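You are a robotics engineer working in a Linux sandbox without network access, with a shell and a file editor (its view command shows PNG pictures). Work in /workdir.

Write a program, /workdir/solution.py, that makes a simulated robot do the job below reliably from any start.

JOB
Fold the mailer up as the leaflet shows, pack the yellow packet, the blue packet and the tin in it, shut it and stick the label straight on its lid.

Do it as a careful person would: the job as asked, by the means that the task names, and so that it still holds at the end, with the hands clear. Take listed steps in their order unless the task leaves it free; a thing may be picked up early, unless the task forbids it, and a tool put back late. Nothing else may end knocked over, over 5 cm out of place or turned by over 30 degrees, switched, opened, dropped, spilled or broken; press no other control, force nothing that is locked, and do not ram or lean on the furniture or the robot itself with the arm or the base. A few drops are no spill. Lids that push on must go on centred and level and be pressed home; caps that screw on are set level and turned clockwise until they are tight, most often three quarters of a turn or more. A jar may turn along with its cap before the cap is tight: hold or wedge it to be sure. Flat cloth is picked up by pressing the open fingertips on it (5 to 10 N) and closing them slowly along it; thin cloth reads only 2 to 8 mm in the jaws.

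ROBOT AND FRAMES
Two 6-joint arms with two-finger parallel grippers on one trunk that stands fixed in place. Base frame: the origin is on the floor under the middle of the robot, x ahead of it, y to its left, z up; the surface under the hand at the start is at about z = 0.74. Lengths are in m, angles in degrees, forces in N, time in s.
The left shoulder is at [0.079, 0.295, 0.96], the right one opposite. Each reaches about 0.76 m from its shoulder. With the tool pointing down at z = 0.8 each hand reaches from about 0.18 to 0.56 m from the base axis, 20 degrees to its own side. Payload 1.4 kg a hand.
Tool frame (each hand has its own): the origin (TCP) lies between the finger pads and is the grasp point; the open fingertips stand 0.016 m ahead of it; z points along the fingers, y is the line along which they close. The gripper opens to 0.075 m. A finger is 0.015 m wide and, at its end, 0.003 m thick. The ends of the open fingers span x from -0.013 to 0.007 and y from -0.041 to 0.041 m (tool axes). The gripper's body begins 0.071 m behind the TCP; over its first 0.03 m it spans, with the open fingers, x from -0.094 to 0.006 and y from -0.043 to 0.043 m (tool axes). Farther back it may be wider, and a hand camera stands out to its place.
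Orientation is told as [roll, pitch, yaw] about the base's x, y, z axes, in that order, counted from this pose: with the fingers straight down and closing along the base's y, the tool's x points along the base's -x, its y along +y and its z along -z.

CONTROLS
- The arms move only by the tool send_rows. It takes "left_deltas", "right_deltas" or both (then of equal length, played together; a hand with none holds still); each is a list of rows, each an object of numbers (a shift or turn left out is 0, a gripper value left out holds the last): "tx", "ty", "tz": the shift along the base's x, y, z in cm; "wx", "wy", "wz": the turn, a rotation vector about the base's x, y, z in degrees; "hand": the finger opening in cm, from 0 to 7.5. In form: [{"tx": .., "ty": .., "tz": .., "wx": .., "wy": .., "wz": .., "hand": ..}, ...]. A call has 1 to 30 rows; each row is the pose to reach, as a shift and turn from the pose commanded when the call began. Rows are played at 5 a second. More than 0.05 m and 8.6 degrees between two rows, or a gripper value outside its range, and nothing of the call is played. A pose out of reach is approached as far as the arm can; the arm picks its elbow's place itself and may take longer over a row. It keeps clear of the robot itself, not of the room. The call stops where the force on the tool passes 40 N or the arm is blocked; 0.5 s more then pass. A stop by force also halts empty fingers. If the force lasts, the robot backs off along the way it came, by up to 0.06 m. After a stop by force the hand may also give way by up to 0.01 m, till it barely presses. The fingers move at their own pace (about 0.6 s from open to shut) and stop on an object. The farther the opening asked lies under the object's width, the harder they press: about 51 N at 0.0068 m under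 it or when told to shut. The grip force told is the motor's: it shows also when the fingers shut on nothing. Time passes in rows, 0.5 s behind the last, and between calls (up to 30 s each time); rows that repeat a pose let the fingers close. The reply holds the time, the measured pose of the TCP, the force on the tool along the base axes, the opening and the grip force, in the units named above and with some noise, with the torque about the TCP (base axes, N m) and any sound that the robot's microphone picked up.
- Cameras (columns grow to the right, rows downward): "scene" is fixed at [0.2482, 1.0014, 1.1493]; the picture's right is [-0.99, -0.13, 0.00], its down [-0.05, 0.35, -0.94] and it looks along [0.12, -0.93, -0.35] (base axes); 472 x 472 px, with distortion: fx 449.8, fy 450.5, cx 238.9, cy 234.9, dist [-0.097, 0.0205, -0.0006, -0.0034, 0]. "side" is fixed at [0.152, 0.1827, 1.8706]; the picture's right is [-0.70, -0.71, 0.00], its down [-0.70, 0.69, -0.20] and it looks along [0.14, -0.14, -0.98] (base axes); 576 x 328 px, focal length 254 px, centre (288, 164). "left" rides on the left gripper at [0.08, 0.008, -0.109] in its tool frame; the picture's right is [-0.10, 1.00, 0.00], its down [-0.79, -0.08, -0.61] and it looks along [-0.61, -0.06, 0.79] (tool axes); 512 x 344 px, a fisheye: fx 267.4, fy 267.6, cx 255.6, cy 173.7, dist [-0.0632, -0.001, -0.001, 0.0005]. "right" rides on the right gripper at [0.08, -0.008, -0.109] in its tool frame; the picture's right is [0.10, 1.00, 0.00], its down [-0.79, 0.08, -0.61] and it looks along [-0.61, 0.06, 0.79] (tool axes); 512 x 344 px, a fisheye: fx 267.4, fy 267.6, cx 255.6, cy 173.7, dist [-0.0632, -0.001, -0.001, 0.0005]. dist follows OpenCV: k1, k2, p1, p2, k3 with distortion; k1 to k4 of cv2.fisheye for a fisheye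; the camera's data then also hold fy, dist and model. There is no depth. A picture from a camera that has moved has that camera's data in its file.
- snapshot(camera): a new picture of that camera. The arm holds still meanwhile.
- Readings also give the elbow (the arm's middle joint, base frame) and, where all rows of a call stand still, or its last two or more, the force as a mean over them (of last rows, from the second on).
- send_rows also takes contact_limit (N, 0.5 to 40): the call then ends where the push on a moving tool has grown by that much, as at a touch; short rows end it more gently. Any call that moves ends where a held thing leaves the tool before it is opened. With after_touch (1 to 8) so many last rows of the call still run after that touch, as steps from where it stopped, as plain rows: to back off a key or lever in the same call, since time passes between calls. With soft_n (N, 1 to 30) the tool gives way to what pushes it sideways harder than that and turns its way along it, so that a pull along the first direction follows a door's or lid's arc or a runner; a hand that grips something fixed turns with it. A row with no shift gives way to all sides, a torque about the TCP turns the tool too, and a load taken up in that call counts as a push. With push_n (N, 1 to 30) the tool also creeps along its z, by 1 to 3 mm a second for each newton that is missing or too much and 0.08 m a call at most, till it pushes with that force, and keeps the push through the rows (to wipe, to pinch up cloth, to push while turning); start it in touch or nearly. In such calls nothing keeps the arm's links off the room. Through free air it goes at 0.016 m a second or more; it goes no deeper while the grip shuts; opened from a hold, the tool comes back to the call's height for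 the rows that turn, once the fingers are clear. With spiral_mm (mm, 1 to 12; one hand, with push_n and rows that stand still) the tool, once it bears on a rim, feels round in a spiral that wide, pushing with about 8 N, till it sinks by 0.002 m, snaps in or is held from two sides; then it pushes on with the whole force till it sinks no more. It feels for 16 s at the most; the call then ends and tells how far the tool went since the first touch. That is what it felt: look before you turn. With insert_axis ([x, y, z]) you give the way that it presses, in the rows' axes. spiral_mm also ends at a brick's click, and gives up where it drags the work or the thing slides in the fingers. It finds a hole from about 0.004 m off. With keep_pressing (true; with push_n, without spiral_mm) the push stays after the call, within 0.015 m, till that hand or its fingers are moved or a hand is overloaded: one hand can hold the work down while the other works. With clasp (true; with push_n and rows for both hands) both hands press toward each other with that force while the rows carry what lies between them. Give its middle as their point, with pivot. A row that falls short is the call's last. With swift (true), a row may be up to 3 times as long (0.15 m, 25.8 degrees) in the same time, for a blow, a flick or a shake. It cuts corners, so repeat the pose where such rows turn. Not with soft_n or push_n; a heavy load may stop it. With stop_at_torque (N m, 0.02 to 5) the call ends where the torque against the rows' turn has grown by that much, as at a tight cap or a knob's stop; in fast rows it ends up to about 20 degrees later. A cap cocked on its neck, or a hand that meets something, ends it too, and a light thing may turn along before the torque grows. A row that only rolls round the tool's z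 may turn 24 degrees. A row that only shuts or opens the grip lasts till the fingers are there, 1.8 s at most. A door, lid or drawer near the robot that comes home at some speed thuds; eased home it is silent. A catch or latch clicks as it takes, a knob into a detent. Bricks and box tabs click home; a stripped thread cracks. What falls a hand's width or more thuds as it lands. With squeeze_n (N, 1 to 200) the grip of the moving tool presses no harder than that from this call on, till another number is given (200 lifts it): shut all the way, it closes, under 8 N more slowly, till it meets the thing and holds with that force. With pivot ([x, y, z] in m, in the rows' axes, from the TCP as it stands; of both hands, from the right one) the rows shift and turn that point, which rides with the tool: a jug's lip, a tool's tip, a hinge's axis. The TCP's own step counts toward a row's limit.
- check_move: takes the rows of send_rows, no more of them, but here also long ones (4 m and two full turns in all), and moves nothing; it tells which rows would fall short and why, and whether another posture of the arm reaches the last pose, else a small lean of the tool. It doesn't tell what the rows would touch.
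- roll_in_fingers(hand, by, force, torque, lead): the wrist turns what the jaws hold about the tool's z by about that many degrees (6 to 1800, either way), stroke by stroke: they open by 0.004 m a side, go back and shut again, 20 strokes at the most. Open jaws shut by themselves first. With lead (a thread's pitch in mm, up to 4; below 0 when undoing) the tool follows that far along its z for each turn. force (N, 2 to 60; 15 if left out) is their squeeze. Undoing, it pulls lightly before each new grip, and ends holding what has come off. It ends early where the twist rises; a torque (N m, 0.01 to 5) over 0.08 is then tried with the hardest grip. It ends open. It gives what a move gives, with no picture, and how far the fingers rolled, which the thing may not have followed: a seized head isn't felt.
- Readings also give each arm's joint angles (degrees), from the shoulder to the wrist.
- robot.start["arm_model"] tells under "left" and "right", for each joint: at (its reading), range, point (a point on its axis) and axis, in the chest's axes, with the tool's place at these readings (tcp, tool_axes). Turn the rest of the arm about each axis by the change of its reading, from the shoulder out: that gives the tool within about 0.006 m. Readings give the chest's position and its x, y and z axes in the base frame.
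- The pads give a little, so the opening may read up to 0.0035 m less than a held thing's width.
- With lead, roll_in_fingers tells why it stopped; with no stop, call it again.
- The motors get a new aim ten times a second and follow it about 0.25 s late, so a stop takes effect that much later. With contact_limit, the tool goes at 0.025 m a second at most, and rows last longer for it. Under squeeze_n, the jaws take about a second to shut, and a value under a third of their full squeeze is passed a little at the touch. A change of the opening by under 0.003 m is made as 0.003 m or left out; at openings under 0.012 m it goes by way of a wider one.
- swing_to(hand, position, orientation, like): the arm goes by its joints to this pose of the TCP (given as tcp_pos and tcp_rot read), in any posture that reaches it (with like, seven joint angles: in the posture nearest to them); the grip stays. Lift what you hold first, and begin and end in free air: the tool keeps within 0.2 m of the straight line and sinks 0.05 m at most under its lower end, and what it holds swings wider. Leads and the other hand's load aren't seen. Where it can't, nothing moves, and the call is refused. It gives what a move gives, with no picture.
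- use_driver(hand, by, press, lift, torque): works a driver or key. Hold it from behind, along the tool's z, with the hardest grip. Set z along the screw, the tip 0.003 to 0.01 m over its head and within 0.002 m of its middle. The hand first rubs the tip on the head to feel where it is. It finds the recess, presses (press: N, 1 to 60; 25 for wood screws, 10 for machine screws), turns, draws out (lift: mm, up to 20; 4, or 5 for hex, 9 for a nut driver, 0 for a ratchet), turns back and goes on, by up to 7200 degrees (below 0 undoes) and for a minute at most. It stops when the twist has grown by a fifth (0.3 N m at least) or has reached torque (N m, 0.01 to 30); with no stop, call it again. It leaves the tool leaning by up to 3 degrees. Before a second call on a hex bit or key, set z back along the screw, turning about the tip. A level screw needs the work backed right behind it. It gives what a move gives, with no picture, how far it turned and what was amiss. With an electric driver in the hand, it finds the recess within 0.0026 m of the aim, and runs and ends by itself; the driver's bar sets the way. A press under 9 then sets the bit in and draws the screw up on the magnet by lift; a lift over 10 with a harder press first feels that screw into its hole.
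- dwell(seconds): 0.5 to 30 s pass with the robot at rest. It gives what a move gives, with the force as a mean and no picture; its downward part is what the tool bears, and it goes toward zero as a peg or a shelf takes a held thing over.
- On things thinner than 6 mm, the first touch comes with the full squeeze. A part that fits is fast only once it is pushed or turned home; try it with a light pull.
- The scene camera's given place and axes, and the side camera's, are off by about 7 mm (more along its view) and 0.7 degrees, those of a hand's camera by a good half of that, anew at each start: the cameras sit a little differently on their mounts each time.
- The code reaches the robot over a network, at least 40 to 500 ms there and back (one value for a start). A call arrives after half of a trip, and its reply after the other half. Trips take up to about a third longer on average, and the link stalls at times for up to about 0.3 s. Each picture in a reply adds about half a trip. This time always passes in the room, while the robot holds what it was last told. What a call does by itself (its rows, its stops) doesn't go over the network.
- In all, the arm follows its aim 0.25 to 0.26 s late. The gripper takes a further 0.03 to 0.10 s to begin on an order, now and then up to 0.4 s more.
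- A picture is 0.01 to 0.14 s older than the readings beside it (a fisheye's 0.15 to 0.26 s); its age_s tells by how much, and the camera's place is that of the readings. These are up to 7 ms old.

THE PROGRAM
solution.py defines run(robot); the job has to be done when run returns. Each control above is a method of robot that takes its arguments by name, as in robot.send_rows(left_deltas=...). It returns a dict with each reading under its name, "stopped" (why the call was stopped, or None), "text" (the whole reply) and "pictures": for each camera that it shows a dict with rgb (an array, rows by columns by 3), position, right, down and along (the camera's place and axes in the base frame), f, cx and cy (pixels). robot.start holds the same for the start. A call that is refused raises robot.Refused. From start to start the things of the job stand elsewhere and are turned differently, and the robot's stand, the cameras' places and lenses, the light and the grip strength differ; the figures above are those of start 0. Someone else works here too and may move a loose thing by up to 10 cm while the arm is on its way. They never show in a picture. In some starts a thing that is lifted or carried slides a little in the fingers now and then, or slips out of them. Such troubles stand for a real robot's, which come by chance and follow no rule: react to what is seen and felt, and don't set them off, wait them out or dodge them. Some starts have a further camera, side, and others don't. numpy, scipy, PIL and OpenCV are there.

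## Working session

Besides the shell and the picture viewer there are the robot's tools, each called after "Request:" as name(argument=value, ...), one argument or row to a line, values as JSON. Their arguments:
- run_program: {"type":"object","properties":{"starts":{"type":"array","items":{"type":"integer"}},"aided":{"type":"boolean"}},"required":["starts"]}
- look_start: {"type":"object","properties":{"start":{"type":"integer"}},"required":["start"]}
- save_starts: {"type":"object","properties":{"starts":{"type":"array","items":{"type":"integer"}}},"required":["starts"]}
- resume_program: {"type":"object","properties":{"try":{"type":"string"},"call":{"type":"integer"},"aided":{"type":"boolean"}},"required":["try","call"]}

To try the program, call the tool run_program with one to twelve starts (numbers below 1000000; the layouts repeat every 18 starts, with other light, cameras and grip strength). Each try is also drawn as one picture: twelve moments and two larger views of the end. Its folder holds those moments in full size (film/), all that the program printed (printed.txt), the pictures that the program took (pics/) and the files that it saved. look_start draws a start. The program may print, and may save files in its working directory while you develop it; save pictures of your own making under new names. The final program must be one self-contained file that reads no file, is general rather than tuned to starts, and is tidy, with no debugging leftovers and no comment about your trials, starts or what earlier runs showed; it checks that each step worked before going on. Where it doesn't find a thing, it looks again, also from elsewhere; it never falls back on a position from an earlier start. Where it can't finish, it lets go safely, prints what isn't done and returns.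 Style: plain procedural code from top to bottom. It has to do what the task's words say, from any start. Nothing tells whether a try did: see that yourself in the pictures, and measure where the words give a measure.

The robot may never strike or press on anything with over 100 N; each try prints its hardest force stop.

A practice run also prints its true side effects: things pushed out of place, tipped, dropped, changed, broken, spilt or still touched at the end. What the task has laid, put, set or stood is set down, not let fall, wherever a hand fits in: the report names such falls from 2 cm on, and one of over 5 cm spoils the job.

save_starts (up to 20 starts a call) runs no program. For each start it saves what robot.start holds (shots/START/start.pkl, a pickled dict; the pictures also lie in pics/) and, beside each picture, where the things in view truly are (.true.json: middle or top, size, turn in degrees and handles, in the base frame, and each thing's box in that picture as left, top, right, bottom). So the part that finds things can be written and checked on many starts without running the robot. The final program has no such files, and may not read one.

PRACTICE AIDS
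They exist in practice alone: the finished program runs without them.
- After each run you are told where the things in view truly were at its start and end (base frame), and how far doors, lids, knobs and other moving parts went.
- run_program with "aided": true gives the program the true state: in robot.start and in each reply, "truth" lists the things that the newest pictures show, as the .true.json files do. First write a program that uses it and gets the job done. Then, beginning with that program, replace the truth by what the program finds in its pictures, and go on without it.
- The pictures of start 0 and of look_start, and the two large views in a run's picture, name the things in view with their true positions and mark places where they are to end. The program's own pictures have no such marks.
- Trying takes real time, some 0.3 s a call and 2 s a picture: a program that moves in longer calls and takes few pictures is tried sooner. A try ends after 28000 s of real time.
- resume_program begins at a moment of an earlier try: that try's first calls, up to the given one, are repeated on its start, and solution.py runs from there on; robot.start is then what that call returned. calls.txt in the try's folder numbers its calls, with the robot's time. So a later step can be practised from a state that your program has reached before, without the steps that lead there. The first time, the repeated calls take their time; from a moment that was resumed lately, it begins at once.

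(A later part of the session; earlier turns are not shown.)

```bash
cd /workdir; cat src/a_base.py
```

```text
"""Fold a roll-end mailer, pack it, shut it and label it with two arms."""
import re
from contextlib import suppress
from itertools import product

import cv2
import numpy as np
from scipy.ndimage import map_coordinates
from scipy.optimize import least_squares
from scipy.spatial.transform import Rotation

HANDS = ("left", "right")
SIDE = {"left": -1, "right": 1}
OTHER = {"left": "right", "right": "left"}
TABLE = 0.74
UP = np.array([0.0, 0.0, 1.0])
OPEN = 75
S = {}  # everything that the program knows about the robot and the scene


class Failed(Exception):
    """A step could not be done."""


def repeat(step, trouble, *arguments, times=3):
    """Do a step until it tells that it has worked."""
    for _ in range(times):
        if step(*arguments):
            return
        print("#DBG again", trouble, arguments)
    raise Failed(trouble)


# ---------------------------------------------------------------- geometry

def sind(a):
    return np.sin(np.radians(a))


def cosd(a):
    return np.cos(np.radians(a))


def wrap(a):
    return (a + 180) % 360 - 180


def unit(v):
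    v = np.asarray(v, float)
    return v / np.linalg.norm(v)


def cross(a, b):
    return np.array([a[1] * b[2] - a[2] * b[1], a[2] * b[0] - a[0] * b[2], a[0] * b[1] - a[1] * b[0]])


def rot(v):
    return cv2.Rodrigues(np.asarray(v, float))[0]


def rotvec(R):
    return Rotation.from_matrix(R).as_rotvec()


def turn(axis, degrees):
    return rot(np.asarray(axis, float) * np.radians(degrees))


def pose(R=np.eye(3), p=(0, 0, 0)):
    T = np.eye(4)
    T[:3, :3], T[:3, 3] = R, p
    return T


def inv(T):
    return pose(T[:3, :3].T, -T[:3, :3].T @ T[:3, 3])


def apply(T, P):
    return np.asarray(P, float) @ T[:3, :3].T + T[:3, 3]


def nudge(x):
    return pose(rot(x[:3]), x[3:6])


def shifted(T, d):
    return pose(T[:3, :3], T[:3, 3] + d)


def on_table(x, y, yaw):
    return pose(turn(UP, yaw), (x, y, TABLE))


def flat(T):
    return np.array([T[0, 3], T[1, 3], np.degrees(np.arctan2(T[1, 0], T[0, 0]))])


def axes(z, x):
    """The rotation whose third axis is z and whose first lies nearest to x."""
    z = unit(z)
    x = unit(np.asarray(x, float) - z * (np.asarray(x, float) @ z))
    return np.stack([x, cross(z, x), z], 1)


def lean(heading, tilt, roll=0):
    """A tool that points down, tilted toward the heading; unrolled, its camera is on the underside."""
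    return turn(UP, heading) @ turn((0, 1, 0), -tilt) @ np.diag([-1.0, 1, -1]) @ turn(UP, roll)


def tool(point, R, tip=(0, 0, 16)):
    """The pose with rotation R that has a point of the tool at the given point (both in mm)."""
    return pose(R, (np.asarray(point, float) - R @ tip) / 1000)


def between(A, B, s):
    return pose(rot(rotvec(B[:3, :3] @ A[:3, :3].T) * s) @ A[:3, :3], A[:3, 3] + (B[:3, 3] - A[:3, 3]) * s)


def gap(A, B):
    """Distance (m) and angle (degrees) between two poses."""
    c = (np.trace(B[:3, :3] @ A[:3, :3].T) - 1) / 2
    return np.linalg.norm(B[:3, 3] - A[:3, 3]), np.degrees(np.arccos(np.clip(c, -1, 1)))


# ---------------------------------------------------------------- arm kinematics

LIMITS = np.radians([[-148, 173], [-88, 118], [2, 175], [-88, 88], [2, 178], [-118, 118]])
UPPER, FORE, WRIST, BEND = 0.264, 0.2522, 0.074, np.radians(-13.76)
TCP = np.array([0.044, 0, 0.1663])


def shoulder(hand):
    return np.array([0.06, -0.3 * SIDE[hand], 0.96])


def chain(hand, q):
    """Shoulder, elbow, wrist and hand joint, the axis of the last but one joint, and the tool's pose."""
    sg = SIDE[hand]
    out = np.array([np.cos(q[0]), sg * np.sin(q[0]), 0])
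    lean = np.array([q[1], q[1] + q[2] + BEND, q[1] + q[2] + q[3], q[1] + q[2] + q[3] - np.pi / 2])
    d = np.outer(np.sin(lean), out) + np.outer(np.cos(lean), UP)
    points = shoulder(hand) + np.cumsum([0.02 * out, UPPER * d[0], FORE * d[1], WRIST * d[2]], 0)
    R = rot(-sg * d[3] * (q[4] - np.pi / 2)) @ np.stack([-d[3], cross(UP, out), d[2]], 1) @ rot(UP * sg * q[5])
    return points, d[3], pose(R, points[3] + R @ TCP)


def fk(hand, q):
    return chain(hand, q)[2]


def jacobian(hand, q, point):
    """Rows: how each joint moves a point that rides with the tool (first three) and turns the tool."""
    points, swing, T = chain(hand, q)
    sg = SIDE[hand]
    level = np.array([-sg * np.sin(q[0]), np.cos(q[0]), 0])
    spins = np.array([sg * UP, level, level, level, -sg * swing, sg * T[:3, 2]])
    return np.c_[np.cross(spins, point - np.vstack([shoulder(hand), points, points[3]])), spins]


def ik(hand, T):
    """Joint angles for a tool pose, and the degrees left to the nearest limit."""
    sg, R = SIDE[hand], T[:3, :3]
    w = T[:3, 3] - R @ TCP - shoulder(hand)
    heading = np.arctan2(w[1], w[0])
    out = np.array([np.cos(heading), np.sin(heading), 0])
    left = cross(UP, out)
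    lean = np.arctan2(R[:, 2] @ out, R[2, 2]) % (2 * np.pi)
    u = np.sin(lean) * out + np.cos(lean) * UP
    a = np.sin(lean) * UP - np.cos(lean) * out
    swing = np.arctan2(R[:, 2] @ left, R[:, 2] @ u)
    roll = np.arctan2(R[:, 0] @ (np.cos(swing) * left - np.sin(swing) * u), -R[:, 0] @ a)
    w = w - WRIST * u - 0.02 * out
    c = (w @ w - UPPER ** 2 - FORE ** 2) / (2 * UPPER * FORE)
    knee = np.arccos(np.clip(c, -1, 1))
    first = np.arctan2(w @ out, w[2]) - np.arctan2(FORE * np.sin(knee), UPPER + FORE * np.cos(knee))
    q = np.array([sg * heading, first, knee - BEND, lean - first - knee + BEND, np.pi / 2 - sg * swing, sg * roll])
    stretch = knee - 0.3 if c < 1 else 0.7 - c
    return q, np.degrees(min((q - LIMITS[:, 0]).min(), (LIMITS[:, 1] - q).min(), stretch))


BALLS = np.array([(-12, 0, -22, 22), (-20, 0, -72, 44), (-66, 0, -72, 44), (-44, 0, -140, 36), (30, 0, -117, 18), (82, 0, -116, 28)]) / 1000


def balls(hand, T):
    """Centres and radii of balls that cover the hand and its arm."""
    (base, elbow, wrist, joint), swing, _ = chain(hand, ik(hand, T)[0])
    arm = np.vstack([np.linspace(elbow, wrist, 5), joint, joint + 0.06 * swing])
    return np.vstack([apply(T, BALLS[:, :3]), arm]), np.r_[BALLS[:, 3], [0.04] * len(arm)]


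def from_block(points, middle, half):
    return np.linalg.norm(np.maximum(abs(points - middle) - half, 0), axis=1)


def can_reach(hand, T, margin=8):
    """Whether the pose is within the joints' range and clear of the robot's stand, the table and the label feeder."""
    if spare(hand, T) < margin:
        return False
    centres, radii = balls(hand, T)
    stand = from_block(centres, (0, 0, 0.865), (0.145, 0.45, 0.03)) - 0.025
    feeder = from_block(apply(inv(S["feeder"]), centres), (0, 0.038, -0.04), (0.06, 0.059, 0.04)) - 0.002
    stand = np.minimum(stand, from_block(centres, shoulder(hand) - 0.04 * UP, (0, 0, 0.04)) - 0.065)
    return min((stand - radii).min(), (feeder - radii).min(), (centres[:, 2] - TABLE - radii)[1:].min() - 0.008) > 0


def apart(left, right):
    (a, r), (b, s) = balls("left", left), balls("right", right)
    return (np.linalg.norm(a[:, None] - b, axis=2) - r[:, None] - s).min()


def radial(hand, point):
    """Distance and heading of a point from the hand's shoulder."""
    x, y = np.asarray(point)[:2] - shoulder(hand)[:2]
    return np.hypot(x, y), np.degrees(np.arctan2(y, x))


# ---------------------------------------------------------------- moving

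STIFFNESS = np.array([80.0, 80, 80, 10, 10, 10])  # N m per radian
LAG = np.radians([0.2, 0.33, 0.25, 0.25, 0.28, 0.18])  # by which friction keeps each joint behind its aim


def read_pose(hand):
    reply = S["reply"]
    R = Rotation.from_euler("xyz", reply[hand + "_tcp_rot"], degrees=True).as_matrix()
    return pose(R @ np.diag([-1.0, 1, -1]), reply[hand + "_tcp_pos"])


def true_pose(hand, T=None):
    """The tool's pose with the calibrated joint offsets taken into account."""
    return fk(hand, ik(hand, read_pose(hand) if T is None else T)[0] + S["offset"][hand])


def spare(hand, T):
    q, margin = ik(hand, T)
    q = q - S["offset"][hand]
    return min(margin + 3, np.degrees(min((q - LIMITS[:, 0]).min(), (LIMITS[:, 1] - q).min())))


def force(hand):
    return np.array(S["reply"].get(hand + "_mean force", S["reply"][hand + "_ft_force"]))


def width(hand):
    return S["reply"][hand + "_grip_width"] * 1000


def start_up(robot):
    S.clear()
    S.update(robot=robot, reply=robot.start, white={}, clicks=0, angles=dict.fromkeys(HINGES, 0), goods={}, packed=[], feeder=np.eye(4))
    S["offset"] = {h: np.zeros(6) for h in HANDS}
    S["mount"] = {h: np.zeros(6) for h in HANDS}
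    S["slack"] = {h: np.zeros(6) for h in HANDS}
    S["push"] = {h: np.zeros(3) for h in HANDS}
    S["tip"] = {h: np.array([0, 0, 0.016]) for h in HANDS}
    S["grip"] = {h: OPEN for h in HANDS}
    S["sent"] = {h: read_pose(h) for h in HANDS}
    S["aim"] = dict(S["sent"])
    for name, picture in robot.start["pictures"].items():
        S["white"][name] = white_point(picture["rgb"])


def send(commands, options):
    """Play commanded poses and finger openings as rows. Gives the row at which they ended early, else 0."""
    calls = {}
    for hand, poses in commands.items():
        base, rows = S["sent"][hand], []
        for T, opening in poses:
            values = [*((T[:3, 3] - base[:3, 3]) * 100), *np.degrees(rotvec(T[:3, :3] @ base[:3, :3].T)), opening / 10]
            rows.append(dict(zip(("tx", "ty", "tz", "wx", "wy", "wz", "hand"), map(float, values))))
        calls[hand + "_deltas"] = rows
    reply = S["reply"] = S["robot"].send_rows(**calls, **options)
    S["clicks"] += len(re.findall("click", "".join(re.findall("heard:.*", reply["text"]))))
    short = {hand: text for hand in HANDS for key, text in reply.items() if key.startswith(hand + " hand out of reach")}
    ended = reply["stopped"] or "".join(short.values())
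    row = int(re.search(r"row (\d+)", ended + " row 1")[1]) if ended else 0
    if ended: print("#DBG stop", list(short), ended)  #DBG
    for hand in HANDS:
        if reply["stopped"] or hand in short:
            S["sent"][hand], S["aim"][hand], S["push"][hand] = read_pose(hand), true_pose(hand), np.zeros(3)
        elif hand in commands:
            S["sent"][hand] = commands[hand][row - 1][0]
            S["aim"][hand] = true_pose(hand) if row else S["aim"][hand]
    return row


def command(hand, T, push):
    """The pose to ask for so that the tool comes to T and presses there with the force `push`."""
    q = ik(hand, T)[0]
    bend = jacobian(hand, q, apply(T, S["tip"][hand]))[:, :3] @ push / STIFFNESS
    return fk(hand, q - S["offset"][hand] + LAG * S["slack"][hand] + bend)


def move(paths, grips=None, step=0.035, twist=7.0, rest=2, patience=8, **options):
    """Lead the hands side by side through their waypoints: a true tool pose, or (pose, force to press with[, opening])."""
    S["grip"].update(grips or {})
    resting = {hand: [(S["aim"][hand], S["push"][hand])] for hand in HANDS}
    rows = {hand: [(S["aim"][hand], S["push"][hand], S["grip"][hand])] for hand in paths}
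    for i in range(max(map(len, paths.values()))):
        legs, count = {}, 1
        for hand, path in paths.items():
            end = path[min(i, len(path) - 1)]
            end = end if isinstance(end, tuple) else (end, np.zeros(3))
            A, f, v, B, g, w = legs[hand] = (*rows[hand][-1], *end, rows[hand][-1][2])[:6]
            d, a = gap(A, B)
            far, round_ = gap(command(hand, A, f), command(hand, B, g))
            count = max(count, int(np.ceil(max(d / step, a / twist, far / 0.04, round_ / 7.2, np.linalg.norm(g - f) / 3, abs(w - v) / 9) - 1e-3)))
        for hand, (A, f, v, B, g, w) in legs.items():
            rows[hand] += [(between(A, B, s), f + (g - f) * s, v + (w - v) * s) for s in np.arange(1, count + 1) / count]
    commands = {}
    dbg_rows(rows)  #DBG
    for hand, poses in rows.items():
        before, commands[hand] = ik(hand, poses[0][0])[0], []
        for T, push, opening in poses[1:]:
            q = ik(hand, T)[0]
            S["slack"][hand] = np.clip(S["slack"][hand] + (q - before) / (0.5 * LAG), -1, 1)
            commands[hand].append((command(hand, T, push), opening))
            before = q
        commands[hand] += commands[hand][-1:] * rest
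        S["aim"][hand], S["push"][hand], S["grip"][hand] = poses[-1]
    for i in range(0, len(commands[hand]), 30):
        row = send({h: c[i:i + 30] for h, c in commands.items()}, options)
        stop = S["reply"]["stopped"]
        if row and (stop or i + row < len(rows[hand]) - 1):
            patience -= 3 if stop and "left the tool" not in stop else 1
            if patience < 0:
                raise Failed("an arm cannot go on: " + (stop or "its way is out of reach"))
            remaining = {h: poses[min(i + row + (not stop), len(poses) - 1):] for h, poses in rows.items()}
            return move(resting | remaining, {h: poses[0][2] for h, poses in remaining.items()}, step, twist, rest, patience, **options)
        if row:
            return


def go(hand, path, grip=None, **options):
    path = path if isinstance(path, list) else [path]
    move({hand: path}, None if grip is None else {hand: grip}, **options)


def joint_path(hand, A, B):
    """Poses on the way from A to B when all joints turn evenly."""
    a, b = ik(hand, A)[0], ik(hand, B)[0]
    count = int(np.degrees(abs(b - a).max()) / 5) + 1
    return [fk(hand, a + (b - a) * (i + 1) / count) for i in range(count)]


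# ---------------------------------------------------------------- cameras

def nominal_mount(hand):
    sg = SIDE[hand]
    return pose(axes((-0.609, 0.0597 * sg, 0.791), (0.0975 * sg, 0.9952, 0)), (0.08, -0.008 * sg, -0.1093))


def white_point(rgb):
    pixels = rgb[::3, ::3].reshape(-1, 3).astype(float) + 1
    tint = pixels / pixels.mean(1, keepdims=True)
    grey = (np.ptp(tint, axis=1) < 0.25) & (pixels.mean(1) > 70)
    return np.median(tint[grey], 0) if grey.sum() > 100 else np.ones(3)


def view_of(name, picture):
    """A picture with its colours balanced and its camera's best known pose."""
    view = dict(picture, name=name)
    view["pose"] = pose(axes(picture["along"], picture["right"]), picture["position"])
    if name in HANDS:
        view["joints"] = ik(name, view["pose"] @ inv(nominal_mount(name)))[0]
        view["pose"] = camera_pose(name, view["joints"], S["offset"][name], S["mount"][name])
    colour = cv2.GaussianBlur(picture["rgb"].astype(np.float32), (0, 0), 0.7) / S["white"][name].astype(np.float32)
    view["light"] = colour.mean(2)
    view["tint"] = colour / (view["light"][..., None] + 6)
    red, green, blue = view["tint"].transpose(2, 0, 1)
    view["pink"] = red - green - 2.5 * np.maximum(green - blue - 0.08, 0)
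    return view


def camera_pose(hand, q, offset, mount):
    return fk(hand, q + offset) @ nominal_mount(hand) @ nudge(mount)


def look(name):
    return view_of(name, S["robot"].snapshot(camera=name)["pictures"][name])


def project(view, P, T=None):
    """Pixels of base-frame points; T stands in for the camera's pose."""
    T = view["pose"] if T is None else T
    x, y, z = np.moveaxis((np.asarray(P) - T[:3, 3]) @ T[:3, :3], -1, 0)
    if view.get("model") == "fisheye":
        r = np.hypot(x, y) + 1e-12
        t = np.minimum(np.arctan2(r, z), 1.7)
        scale = t * np.polyval([*view["dist"][::-1], 1], t * t) / r
        u, v = x * scale, y * scale
    else:
        u, v = np.clip(x / np.maximum(z, 1e-6), -1.5, 1.5), np.clip(y / np.maximum(z, 1e-6), -1.5, 1.5)
        if "dist" in view:
            k1, k2, p1, p2, k3 = view["dist"]
            r2 = u * u + v * v
            scale = np.polyval([k3, k2, k1, 1], r2)
            u, v = u * scale + 2 * p1 * u * v + p2 * (r2 + 2 * u * u), v * scale + p1 * (r2 + 2 * v * v) + 2 * p2 * u * v
    return np.stack([view["f"] * u + view["cx"], view.get("fy", view["f"]) * v + view["cy"]], -1)


def sample(image, pixels, outside=0.0):
    return map_coordinates(image, [pixels[..., 1], pixels[..., 0]], order=1, cval=outside)
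```

```bash
cd /workdir; cat src/b_blank.py src/c_model.py
```

```text
# ---------------------------------------------------------------- the flat blank

CARD = 0.0027
HALF_OUTLINE = [
    (10, -126), (87.3, -126), (87.3, -124), (113, -123), (137.5, -108), (137.5, -55.5), (164, -55.5), (164, -52),
    (170.5, -51), (241.5, -48), (241.5, -37), (244, -36), (244, -19), (241.5, -18), (241.5, 18), (244, 19), (244, 36),
    (241.5, 37), (241.5, 48), (170.5, 51), (164, 52), (164, 55.5), (137.5, 55.5), (137.5, 108), (113, 123), (87.3, 124),
    (82, 128), (95, 133), (110, 141), (125, 153), (138, 166), (143.5, 175), (143.5, 202), (80, 224), (79.3, 231),
    (75, 232), (75, 278), (72, 287), (65, 294.5), (55, 297.5)]
OUTLINE = np.array(HALF_OUTLINE + [(-x, y) for x, y in HALF_OUTLINE[::-1]]) / 1000


def plane(middle, reach, cell, height=0.0):
    """A square grid of points at a height over the table."""
    steps = np.arange(-reach, reach, cell)
    return np.stack(np.meshgrid(middle[0] + steps, middle[1] + steps, [TABLE + height], indexing="ij"), -1)[:, :, 0]


def match(evidence, grid, patches, yaws):
    """The place where a pattern of weighted polygons suits the evidence on the grid best, and how well (1 at most)."""
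    cell = grid[1, 0, 0] - grid[0, 0, 0]
    half, best = int(np.linalg.norm(patches[0][0], axis=1).max() / cell) + 1, (None, -np.inf)
    for yaw in yaws:
        pattern = np.zeros((2 * half + 1,) * 2, np.float32)
        for outline, weight in patches:
            corners = outline @ turn(UP, yaw)[:2, :2].T / cell + half
            cv2.fillPoly(pattern, [np.round(corners[:, ::-1] * 16).astype(np.int32)], weight, shift=4)
        scores = cv2.matchTemplate(evidence.astype(np.float32), pattern, cv2.TM_CCORR) / abs(pattern).sum()
        i, j = np.unravel_index(scores.argmax(), scores.shape)
        if scores[i, j] > best[1]:
            best = on_table(*grid[i + half, j + half, :2], yaw), scores[i, j]
    return best


def along_edges(polygon, spacing):
    """Points along an anticlockwise polygon, with the direction of the edge at each."""
    points, directions = [], []
    for a, b in zip(polygon, np.roll(polygon, -1, 0)):
        count = int(np.linalg.norm(b - a) / spacing)
        points += [a + (b - a) * (i + 0.5) / count for i in range(count)]
        directions += [unit(b - a)] * count
    return np.array(points), np.array(directions)


def search_blank(views):
    """The flat blank's rough pose, and how well the pictures agree with it."""
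    grid, evidence = plane((0.45, 0.03), 0.62, 0.005), 0
    for view in views:
        pixels = project(view, grid)
        lit = sample(view["light"], pixels) > 0.5 * np.percentile(view["light"], 70)
        evidence = evidence + np.clip((sample(view["pink"], pixels) - 0.17) * 12, -1, 1) * lit
    surround = (OUTLINE - (0, 0.05)) * 1.14 + (0, 0.05)
    return match(np.clip(evidence, -1, 1), grid, [(surround, -0.7), (OUTLINE, 1)], range(0, 360, 4))


def pink_edges(view, pixels, normals, reach):
    """How far along each normal the picture turns from pink to plain, and whether it does."""
    steps = np.arange(-reach - 3, reach + 3.1, 0.5)
    probe = pixels[:, None] + normals[:, None] * steps[:, None]
    pink, light = sample(view["pink"], probe, np.nan), sample(view["light"], probe)
    drop = np.nan_to_num(pink[:, 4:-8] - pink[:, 8:-4])
    drop *= (light[:, 12:] > 0.7 * light[:, :-12]) & (pink[:, :-12] > 0.2) & (pink[:, 12:] < 0.17) & (light[:, :-12] > 35)
    rows, j = np.arange(len(drop)), np.clip(drop.argmax(1), 1, drop.shape[1] - 2)
    before, peak, after = drop[rows, j - 1], drop[rows, j], drop[rows, j + 1]
    fine = np.clip(0.5 * (before - after) / np.minimum(before - 2 * peak + after, -1e-6), -1, 1)
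    return steps[6:-6][j] + 0.5 * fine, peak > 0.08


def image_normals(view, points, tangents, outward, T=None):
    pixels = project(view, points, T)
    t = project(view, points + tangents * 1e-3, T) - pixels
    normals = t[:, ::-1] * [1, -1] / (np.linalg.norm(t, axis=1, keepdims=True) + 1e-9)
    flip = ((project(view, points + outward * 1e-3, T) - pixels) * normals).sum(1) < 0
    normals[flip] *= -1
    return pixels, normals


def fit_blank(view, blank):
    """The camera's pose in the blank's frame from the outline, with its weight matrix; None if it does not fit."""
    points, tangents = along_edges(OUTLINE, 0.004)
    keep = (abs(points[:, 0]) > 0.011) | (points[:, 1] > 0)
    points = np.c_[points, np.full(len(points), CARD / 2)][keep]
    tangents = np.c_[tangents, np.zeros(len(tangents))][keep]
    T = inv(blank) @ view["pose"]
    for reach in (24, 16, 10, 6, 4, 3):
        pixels, normals = image_normals(view, points, tangents, np.cross(tangents, UP), T)
        offsets, good = pink_edges(view, pixels, normals, reach)
        if good.sum() < 100:
            return None
        target = (pixels + normals * offsets[:, None])[good]

        def misfit(x):
            errors = ((project(view, points[good], T @ nudge(x)) - target) * normals[good]).sum(1)
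            return np.r_[errors, x[3:] * 50]

        fit = least_squares(misfit, np.zeros(6), loss="soft_l1", f_scale=reach / 6, x_scale=0.01, max_nfev=8)
        T = T @ nudge(fit.x)
    if np.median(abs(fit.fun)) > 0.55:
        return None
    spread = np.linalg.inv(fit.jac.T @ fit.jac) * 1.0 ** 2 + np.diag([0.002] * 3 + [0.0006] * 3) ** 2
    return T, np.linalg.cholesky(np.linalg.inv(spread)).T


# ---------------------------------------------------------------- calibration of the arms on the blank

def solve_calibration(shots, blanks):
    """Joint offsets, camera mounts and the blank's poses that explain all shots; returns the last shot's misfit."""
    prior = np.tile(np.r_[np.radians([1.5, 1.5, 1.5, 3, 2, 3]), np.radians([0.4] * 3), [0.004] * 3], 2)

    def misfit(x):
        errors = [x[:24] / prior]
        for hand, q, T, weight, index in shots:
            arm = x[12 * HANDS.index(hand):][:12]
            D = inv(on_table(*x[24 + 3 * index:][:3]) @ T) @ camera_pose(hand, q, arm[:6], arm[6:])
            errors.append(weight @ np.r_[cv2.Rodrigues(D[:3, :3])[0].ravel(), D[:3, 3]])
        return np.concatenate(errors)

    start = np.concatenate([np.r_[S["offset"][h], S["mount"][h]] for h in HANDS] + [flat(b) for b in blanks])
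    scale = np.r_[prior, [0.01, 0.01, 1] * len(blanks)]
    fit = least_squares(misfit, start, x_scale=scale, max_nfev=8)
    return fit.x, np.linalg.norm(fit.fun[-6:])


def keep_calibration(x, blanks):
    for i, hand in enumerate(HANDS):
        S["aim"][hand] = fk(hand, ik(hand, S["aim"][hand])[0] - S["offset"][hand] + x[12 * i:12 * i + 6])
        S["offset"][hand], S["mount"][hand] = x[12 * i:12 * i + 6], x[12 * i + 6:12 * i + 12]
    blanks[:] = [on_table(*b) for b in x[24:].reshape(-1, 3)]
    S["box"] = blanks[-1]


def parked(hand):
    return pose(axes((0.25, 0, -1), (-1, 0, 0)), (0.3, -0.42 * SIDE[hand], 0.98))


def calibration_poses(hand, count):
    """Varied, reachable poses in free air from which the hand's camera sees the blank."""
    rng = np.random.default_rng(1)
    middle = apply(S["box"], (0, 0.05, 0))
    out = unit((middle - shoulder(hand)) * [1, 1, 0])
    found = []
    for _ in range(1500):
        z = turn(UP, rng.uniform(-100, 100)) @ out * np.tan(np.radians(rng.uniform(0, 50))) - UP
        R = axes(z, turn(UP, rng.uniform(-105, 105)) @ -out)
        sight = R @ unit((-0.4, 0, 0.9))
        if sight[2] > -0.6:
            continue
        camera = middle + sight * rng.uniform(0.22, 0.3) / sight[2] + np.r_[rng.uniform(-0.04, 0.04, 2), 0]
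        T = pose(R, camera - R @ (0.08, 0, -0.109))
        q, margin = ik(hand, T)
        lowest = apply(T, [(0, 0.04, 0.016), (0, -0.04, 0.016), (-0.094, 0, -0.06), (0.1, 0, -0.11)])
        if margin > 12 and lowest[:, 2].min() > TABLE + 0.11 and 0.22 < lowest[:, 0].min() and lowest[:, 0].max() < 0.57:
            if (lowest[:, 1] * SIDE[hand]).max() < 0.2:
                found.append((q, T))
    if len(found) < count:
        raise Failed("no place to look at the blank from")
    joints = np.array([q for q, _ in found]) * [2, 1.5, 1, 1, 1, 0.7]
    chosen = [int(np.linalg.norm(joints - joints.mean(0), axis=1).argmin())]
    while len(chosen) < count:
        chosen.append(int(np.linalg.norm(joints[:, None] - joints[chosen], axis=2).min(1).argmax()))
    order = chosen[:1]
    while len(order) < count:
        order.append(min(set(chosen) - set(order), key=lambda i: abs(joints[i] - joints[order[-1]]).max()))
    return [found[i][1] for i in order]


def glide_path(hand, T):
    """Through free air, by the joints, never lower than the lower end."""
    floor = min(S["aim"][hand][2, 3], T[2, 3])
    return [shifted(P, UP * max(0, floor - P[2, 3])) for P in joint_path(hand, S["aim"][hand], T)]


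def glide(hand, T, grip=None):
    go(hand, glide_path(hand, T), grip, rest=4)


def calibrate():
    """Find the blank, and learn from pictures of it how far each arm's readings are off."""
    move({h: joint_path(h, S["aim"][h], parked(h)) for h in HANDS}, {h: OPEN for h in HANDS})
    S["box"], share = search_blank([look("scene"), look("left"), look("right")])
    if share < 0.3:
        S["box"] = on_table(0.42, 0, -90)
    shots, blanks = [], []
    for hand in HANDS:
        for T in calibration_poses(hand, 8):
            glide(hand, T)
            view = look(hand)
            guess = S["box"]
            fit = fit_blank(view, guess) if any(s[0] == hand for s in shots) else None
            if fit is None:
                guess = search_blank([view])[0]
                fit = fit_blank(view, guess)
            if fit is None:
                print("#DBG no fit")
                continue
            blanks += [] if blanks else [guess]
            x, misfit = solve_calibration(shots + [(hand, view["joints"], *fit, len(blanks) - 1)], blanks)
            if misfit > 7:  # the blank has been moved
                blanks.append(on_table(*flat(view["pose"] @ inv(fit[0]))))
                x, misfit = solve_calibration(shots + [(hand, view["joints"], *fit, len(blanks) - 1)], blanks)
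            shots.append((hand, view["joints"], *fit, len(blanks) - 1))
            keep_calibration(x, blanks)
        glide(hand, parked(hand))
        if sum(s[0] == hand for s in shots) < 5:
            raise Failed("the blank was not seen well enough")


# ---------------------------------------------------------------- the mailer's panels

def both_ways(half):
    return half + [(-x, y) for x, y in half[::-1]]


def mailer_panels():
    """name: (parent, hinge's distance from the middle, way out from the hinge, outline), in mm on the flat blank."""
    panels = {
        "base": (None, 0, (0, 0), both_ways([(90.7, -54), (90.7, 54)])),
        "front": ("base", 54, (0, -1), both_ways([(10, -126), (87.3, -126), (87.3, -54)])),
        "back": ("base", 54, (0, 1), both_ways([(87.3, 54), (87.3, 127)])),
        "lid": ("back", 127, (0, 1), both_ways([(79.3, 127), (79.3, 231.6)])),
        "tuck": ("lid", 231.6, (0, 1), both_ways([(75, 231.6), (75, 278), (72, 287), (65, 294.5), (55, 297.5)]))}
    ear = [(87.3, 56), (137.5, 56), (137.5, 108), (113, 123), (87.3, 124)]
    sided = {
        "front ear": ("front", 87.3, [(x, -y) for x, y in ear[::-1]]),
        "back ear": ("back", 87.3, ear),
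        "wing": ("lid", 79.3, [(79.3, 128), (95, 133), (110, 141), (125, 153), (138, 166), (143.5, 175), (143.5, 202), (79.3, 224)]),
        "outer": ("base", 90.7, [(90.7, -55.5), (164, -55.5), (164, 55.5), (90.7, 55.5)]),
        "top": ("outer", 164, [(164, -52), (170.5, -51), (170.5, 51), (164, 52)]),
        "inner": ("top", 170.5, [(170.5, -51), (241.5, -48), (241.5, -37), (244, -36), (244, -19), (241.5, -18), (241.5, 18),
                                 (244, 19), (244, 36), (241.5, 37), (241.5, 48), (170.5, 51)])}
    for hand, sg in SIDE.items():
        for name, (parent, hinge, outline) in sided.items():
            parent = parent if parent in panels else f"{hand} {parent}"
            panels[f"{hand} {name}"] = (parent, hinge, (sg, 0), [(sg * x, y) for x, y in outline[::sg]])
    return panels


PANELS = mailer_panels()


def folded(angles):
    """For each panel, the pose that takes it from the flat blank to where these hinge angles put it."""
    frames = {None: np.eye(4)}
    for name, (parent, hinge, out, _) in PANELS.items():
        R = turn((out[1], -out[0], 0), angles.get(name, 0))
        point = np.array([out[0] * hinge / 1000, out[1] * hinge / 1000, CARD / 2])
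        frames[name] = frames[parent] @ pose(R, point - R @ point)
    return frames
```

```bash
cd /workdir; cat src/c_see.py
```

```text
# ---------------------------------------------------------------- seeing the mailer

def dense(outline):
    corners = np.c_[outline, np.zeros(len(outline))] / 1000
    return np.vstack([np.linspace(a, b, int(np.linalg.norm(b - a) / 0.006) + 1, endpoint=False) for a, b in zip(corners, np.roll(corners, -1, 0))])


LOOPS = [dense(panel[3]) for panel in PANELS.values()]
RIM = np.vstack(LOOPS)
RIM_STEP = np.vstack([np.roll(loop, -1, 0) - loop for loop in LOOPS])
RIM_PANEL = np.concatenate([np.full(len(loop), i) for i, loop in enumerate(LOOPS)])
HINGES = list(PANELS)[1:]


def panel_frames(state):
    """The panels' poses for a state: the mailer's x, y and yaw, then its hinges' angles."""
    frames = folded(dict(zip(HINGES, state[3:])))
    return on_table(*state[:3]) @ np.array([frames[name] for name in PANELS])


def placed(frames, panels, points):
    return np.einsum("nij,nj->ni", frames[panels, :3, :3], points) + frames[panels, :3, 3]


def silhouette(view, frames, T):
    """Where the mailer would show, and the rims of the panels' faces that are turned to the camera."""
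    inner = ((T[:3, 3] - frames[:, :3, 3]) * frames[:, :3, 2]).sum(1) > CARD / 2
    rim = RIM + np.outer(inner[RIM_PANEL], UP * CARD)
    pixels = project(view, placed(frames, RIM_PANEL, rim), T)
    mask = np.zeros(view["light"].shape, np.uint8)
    for i in range(len(LOOPS)):
        cv2.fillPoly(mask, [np.round(pixels[RIM_PANEL == i] * 16).astype(np.int32)], 1, shift=4)
    return mask, rim


def weigh(view):
    """Adds to a view how much each pixel speaks for card: not at all where an arm may hide it."""
    hidden = np.zeros(view["light"].shape, np.uint8)
    for hand in set(HANDS) - {view["name"]}:
        for centre, radius in zip(*balls(hand, true_pose(hand))):
            sight = centre - view["pose"][:3, 3]
            if unit(sight) @ view["pose"][:3, 2] > 0.1:
                cv2.circle(hidden, np.round(project(view, centre)).astype(int).tolist(), int(view["f"] * radius / np.linalg.norm(sight)), 1, -1)
    level = np.percentile(view["light"], 70)
    pink = np.clip((view["pink"] - 0.17) * 12, -1, 1)
    view["evidence"] = pink * np.where(pink > 0, view["light"] > 0.2 * level, (view["light"] > 0.55 * level) & (hidden == 0))
    view["hidden"] = hidden * (pink < 0)
    return view


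def coverage(views, state):
    """The area (m2) of card that the state's silhouettes cover, less that of anything else."""
    frames, area = panel_frames(state), 0
    for view in views:
        pixel = max(np.linalg.norm(view["pose"][:3, 3] - frames[0, :3, 3]), 0.15) / view["f"]
        area += view["evidence"][silhouette(view, frames, view["pose"])[0] > 0].sum() * pixel ** 2
    return area


def rough_fit(views, state, spread):
    """Climb to the state with the best coverage."""
    def score(x):
        return coverage(views, x) - 2e-5 * (((x - state) / spread) ** 2).sum()

    best, top = state, score(state)
    for size in (1.5, 0.7, 0.3):
        for _ in range(4):
            before = top
            for step in np.diag(spread * size)[np.r_[True, True, True, spread[3:] > 6]]:
                for x in (best + step, best - step):
                    best, top = max((best, top), (x, score(x)), key=lambda pair: pair[1])
            if top == before:
                break
    return best


def outline_edges(view, frames, T, reach):
    """Points of the silhouette: panel, place on it, normal in the picture and the edge found along it; and how many were in sight."""
    mask, rim = silhouette(view, frames, T)
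    points = rim + RIM_STEP / 2
    pixels = project(view, placed(frames, RIM_PANEL, points), T)
    along = project(view, placed(frames, RIM_PANEL, points + RIM_STEP / 2), T) - pixels
    normals = along[:, ::-1] * [1, -1] / (np.linalg.norm(along, axis=1, keepdims=True) + 1e-9)
    ahead, behind = (sum(sample(mask, pixels + normals * d * sg, 1) for d in (1.6, 5)) for sg in (1, -1))
    normals[behind < ahead] *= -1
    keep = np.flatnonzero((np.minimum(ahead, behind) == 0) & (np.maximum(ahead, behind) > 0) & (sample(view["hidden"], pixels + 3 * normals, 1) == 0))
    offsets, found = pink_edges(view, pixels[keep], normals[keep], reach)
    in_sight = found | (abs(sample(view["evidence"], pixels[keep] + 3 * normals[keep]) * sample(view["evidence"], pixels[keep] - 3 * normals[keep])) > 0.3)
    keep = keep[found]
    return (RIM_PANEL[keep], points[keep], normals[keep], pixels[keep] + normals[keep] * offsets[found, None]), in_sight.sum()


def fine_fit(views, state, expected, spread):
    """Fit state and cameras to the pink edges. Gives the state, its uncertainty and the share of the outline that agrees."""
    loose = [[0.012] * 3 + [0.008] * 3 if v["name"] == "scene" else [0.003] * 3 + [0.001] * 3 for v in views]
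    scale, count = np.r_[spread, np.ravel(loose)], len(state)
    x = np.r_[state - expected, np.zeros(6 * len(views))] / scale

    def unpack(x):
        values = x * scale
        return panel_frames(expected + values[:count]), [v["pose"] @ nudge(n) for v, n in zip(views, values[count:].reshape(-1, 6))]

    def misfit(x):
        frames, poses = unpack(x)
        return np.concatenate([((project(v, placed(frames, panels, points), T) - target) * normals).sum(1)
                               for v, T, (panels, points, normals, target) in zip(views, poses, edges)])

    for reach in (20, 14, 9, 6, 4, 3):
        frames, poses = unpack(x)
        edges, in_sight = zip(*(outline_edges(v, frames, T, reach) for v, T in zip(views, poses)))
        errors = misfit(x)
        slopes = np.stack([(misfit(x + step) - errors) / 1e-3 for step in np.eye(len(x)) * 1e-3], 1)
        step = np.zeros(len(x))
        for _ in range(6):
            weights = 0.25 / (1 + ((errors + slopes @ step) / (reach / 4)) ** 2) ** 1.5
            stiffness = (slopes.T * weights) @ slopes + np.eye(len(x))
            step = -np.linalg.solve(stiffness, (slopes.T * weights) @ errors + x)
        x = x + step
    doubt = np.sqrt(np.diag(np.linalg.inv(stiffness))) * scale
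    return expected + (x * scale)[:count], doubt[:count], (abs(errors + slopes @ step) < 1.5).sum() / (sum(in_sight) + 10)


def state_of(place, angles):
    return np.r_[place, [angles[name] for name in HINGES]]


def fit_mailer(views, place, angles, unsure):
    expected = state_of(place, angles)
    spread = state_of((0.02, 0.02, 8), {name: 15 if name in unsure else 3 for name in HINGES})
    fit = fine_fit(views, expected, expected, spread)
    if fit[2] < 0.85:
        fit = max(fit, fine_fit(views, rough_fit(views, expected, spread), expected, spread), key=lambda f: f[2])
    return fit


def mailer_views():
    return [weigh(look(name)) for name in ("left", "right", "scene")]


def is_sound(fit):
    return fit[2] > 0.55 and fit[1][:2].max() < 0.003


def keep_fit(fit, unsure):
    if is_sound(fit):
        S["box"] = on_table(*fit[0][:3])
        S["angles"].update({name: fit[0][3 + HINGES.index(name)] for name in unsure})
    return is_sound(fit)


def locate(*unsure):
    """Take the mailer's place, and the angles of the hinges named, from new pictures."""
    views = mailer_views()
    fit = fit_mailer(views, flat(S["box"]), S["angles"], unsure)
    seen(views, unsure, *fit)  #DBG
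    return keep_fit(fit, unsure)


def expect(angles):
    """Locate the mailer after a step that should have turned hinges to about these angles, but may not have."""
    views, before = mailer_views(), dict(S["angles"])
    S["angles"].update(angles)
    fit = fit_mailer(views, flat(S["box"]), S["angles"], angles)
    if not is_sound(fit) or coverage(views, state_of(fit[0][:3], before)) > coverage(views, state_of(fit[0][:3], S["angles"])) + 0.001:
        unchanged = fit_mailer(views, flat(S["box"]), before, angles)
        print("#DBG unchanged?", fit[2], unchanged[2])
        fit = unchanged if is_sound(unchanged) else fit
    seen(views, tuple(angles), *fit)  #DBG
    keep_fit(fit, angles)


def find_mailer(*unsure):
    """Locate the mailer while no hand holds it; if it is not where it was, search around, then also from higher up."""
    for _ in range(3):
        views = mailer_views()
        fit = fit_mailer(views, flat(S["box"]), S["angles"], unsure)
        if not is_sound(fit) or fit[2] < 0.62:
            shifts = np.arange(-0.12, 0.13, 0.04)
            places = [flat(S["box"]) + change for change in product(shifts, shifts, (-30, -15, 0, 15, 30))]
            place = max(places, key=lambda place: coverage(views, state_of(place, S["angles"])))
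            fit = max(fit, fit_mailer(views, place, S["angles"], unsure), key=lambda f: f[2])
            print("#DBG wide search")
        seen(views, unsure, *fit)  #DBG
        if keep_fit(fit, unsure):
            return
        for hand in HANDS:
            higher = shifted(S["aim"][hand], UP * 0.05)
            if can_reach(hand, higher):
                go(hand, higher, rest=4)
    raise Failed("the mailer is not to be seen")


# ---------------------------------------------------------------- seeing the goods and the label

GOOD = np.array([116.0, 46, 16])
HUES = {"tin": 25, "yellow packet": 70, "blue packet": 223}
LABEL_HEIGHT = 0.075


def colour_mask(view, name, points):
    """Which of the points show the good's colour."""
    red, green, blue = view["tint"].transpose(2, 0, 1)
    coloured = (abs(wrap(np.degrees(np.arctan2(green - blue, red - green)) - HUES[name])) < 13) & (np.hypot(green - blue, red - green) > 0.24)
    return (sample(coloured.astype(np.float32), project(view, points)) > 0.5).astype(np.uint8)


def find_good(view, name):
    """The good's place, if the picture shows all of it lying flat."""
    cell = 0.0015
    grid = plane((0.5, 0.3), 0.45, cell, GOOD[2] / 2000)
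    mask = colour_mask(view, name, grid)
    mask = cv2.morphologyEx(cv2.morphologyEx(mask, cv2.MORPH_CLOSE, np.ones((5, 5))), cv2.MORPH_OPEN, np.ones((2, 2)))
    for contour in cv2.findContours(mask, cv2.RETR_EXTERNAL, cv2.CHAIN_APPROX_SIMPLE)[0]:
        corners = grid[0, 0, :2] + (cv2.boxPoints(cv2.minAreaRect(contour))[:, ::-1] - 0.5) * cell
        short, long = sorted([corners[1] - corners[0], corners[2] - corners[1]], key=np.linalg.norm)
        place = on_table(*corners.mean(0), np.degrees(np.arctan2(long[1], long[0])))
        sight = apply(inv(place), view["pose"][:3, 3])
        extra = np.linalg.norm([long, short], axis=1) * 1000 - GOOD[:2] - GOOD[2] * abs(sight[:2] / sight[2])
        if -10 < extra.min() and extra.max() < 7:
            return place
    return None


def note_goods(view):
    """Update the places of the unpacked goods that the picture shows. Gives their names."""
    places = {name: find_good(view, name) for name in HUES if name not in S["packed"]}
    places = {name: place for name, place in places.items() if place is not None}
    for name, place in places.items(): dbg_place(name, place)  #DBG
    S["goods"].update(places)
    return set(places)


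def rectangle(x, near, far):
    return np.array([(-x, near), (x, near), (x, far), (-x, far)]) / 1000


def find_label(view):
    """The label's place on its feeder, if the picture shows it."""
    patches = [(rectangle(58, -19, 95), -1), (rectangle(30, -19, 45), 2)]
    middle, reach, cell, yaws = (0.42, -0.3), 0.42, 0.004, np.arange(0, 360, 6)
    for _ in range(2):
        grid = plane(middle, reach, cell, LABEL_HEIGHT)
        level = 0.6 * np.percentile(view["light"], 70)
        above_fingers = view["light"][:int(view["cy"])]
        evidence = np.clip(3 * np.log((sample(above_fingers, project(view, grid), level) + 1) / level), -1, 1)
        place, share = match(evidence, grid, patches, yaws)
        middle, reach, cell, yaws = place[:2, 3], 0.13, 0.0008, flat(place)[2] + np.arange(-7, 7.1, 0.5)
    return shifted(place, UP * LABEL_HEIGHT) if share > 0.75 else None


def fit_label(view, place):
    """The label's exact place from its three edges on the dark feeder; None if they are not there."""
    points, tangents = along_edges(rectangle(30, -45, 45), 0.003)
    points, tangents = (np.c_[v, np.zeros(len(v))][points[:, 1] > -0.017] for v in (points, tangents))
    for reach in (30, 15, 6, 3):
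        camera = inv(place) @ view["pose"]
        pixels, normals = image_normals(view, points, tangents, np.cross(tangents, UP), camera)
        steps = np.arange(-reach - 2, reach + 2.1, 0.25)
        light = sample(view["light"], pixels[:, None] + normals[:, None] * steps[:, None])
        drop = light[:, :-16] - light[:, 16:]
        good = drop.max(1) > 0.5 * np.percentile(light, 90)
        target = pixels + normals * steps[8:-8][drop.argmax(1), None]

        def misfit(x):
            errors = ((project(view, points, inv(nudge(x)) @ camera) - target) * normals).sum(1)
            return np.r_[errors[good], x[[0, 1, 5]] * 300]

        fit = least_squares(misfit, np.zeros(6), loss="cauchy", f_scale=reach / 3, x_scale=0.01)
        place = place @ nudge(fit.x)
    print("#DBG fit_label", (abs(fit.fun[:-3]) < 1.2).sum() / len(points), apply(inv(S["feeder"]), place[:3, 3]) * 1000)
    if (abs(fit.fun[:-3]) < 1.2).sum() < 0.85 * len(points):
        return None
    return pose(turn(UP, flat(place)[2]), place[:3, 3])


def find_stuck_label(view):
    """The label's x, y and yaw on the shut lid, if the picture shows it there."""
    grid = plane(S["box"][:2, 3], 0.12, 0.001, LABEL_HEIGHT)
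    plain = np.clip((0.17 - sample(view["pink"], project(view, grid), 1)) * 12, -1, 1)
    place, share = match(plain, grid, [(rectangle(44, -45, 45), -1), (rectangle(30, -45, 45), 1)], flat(S["box"])[2] + np.arange(-20, 20.1, 1))
    print("#DBG stuck", share, flat(inv(S["box"]) @ place))
    return flat(inv(S["box"]) @ place) if share > 0.6 else None
```

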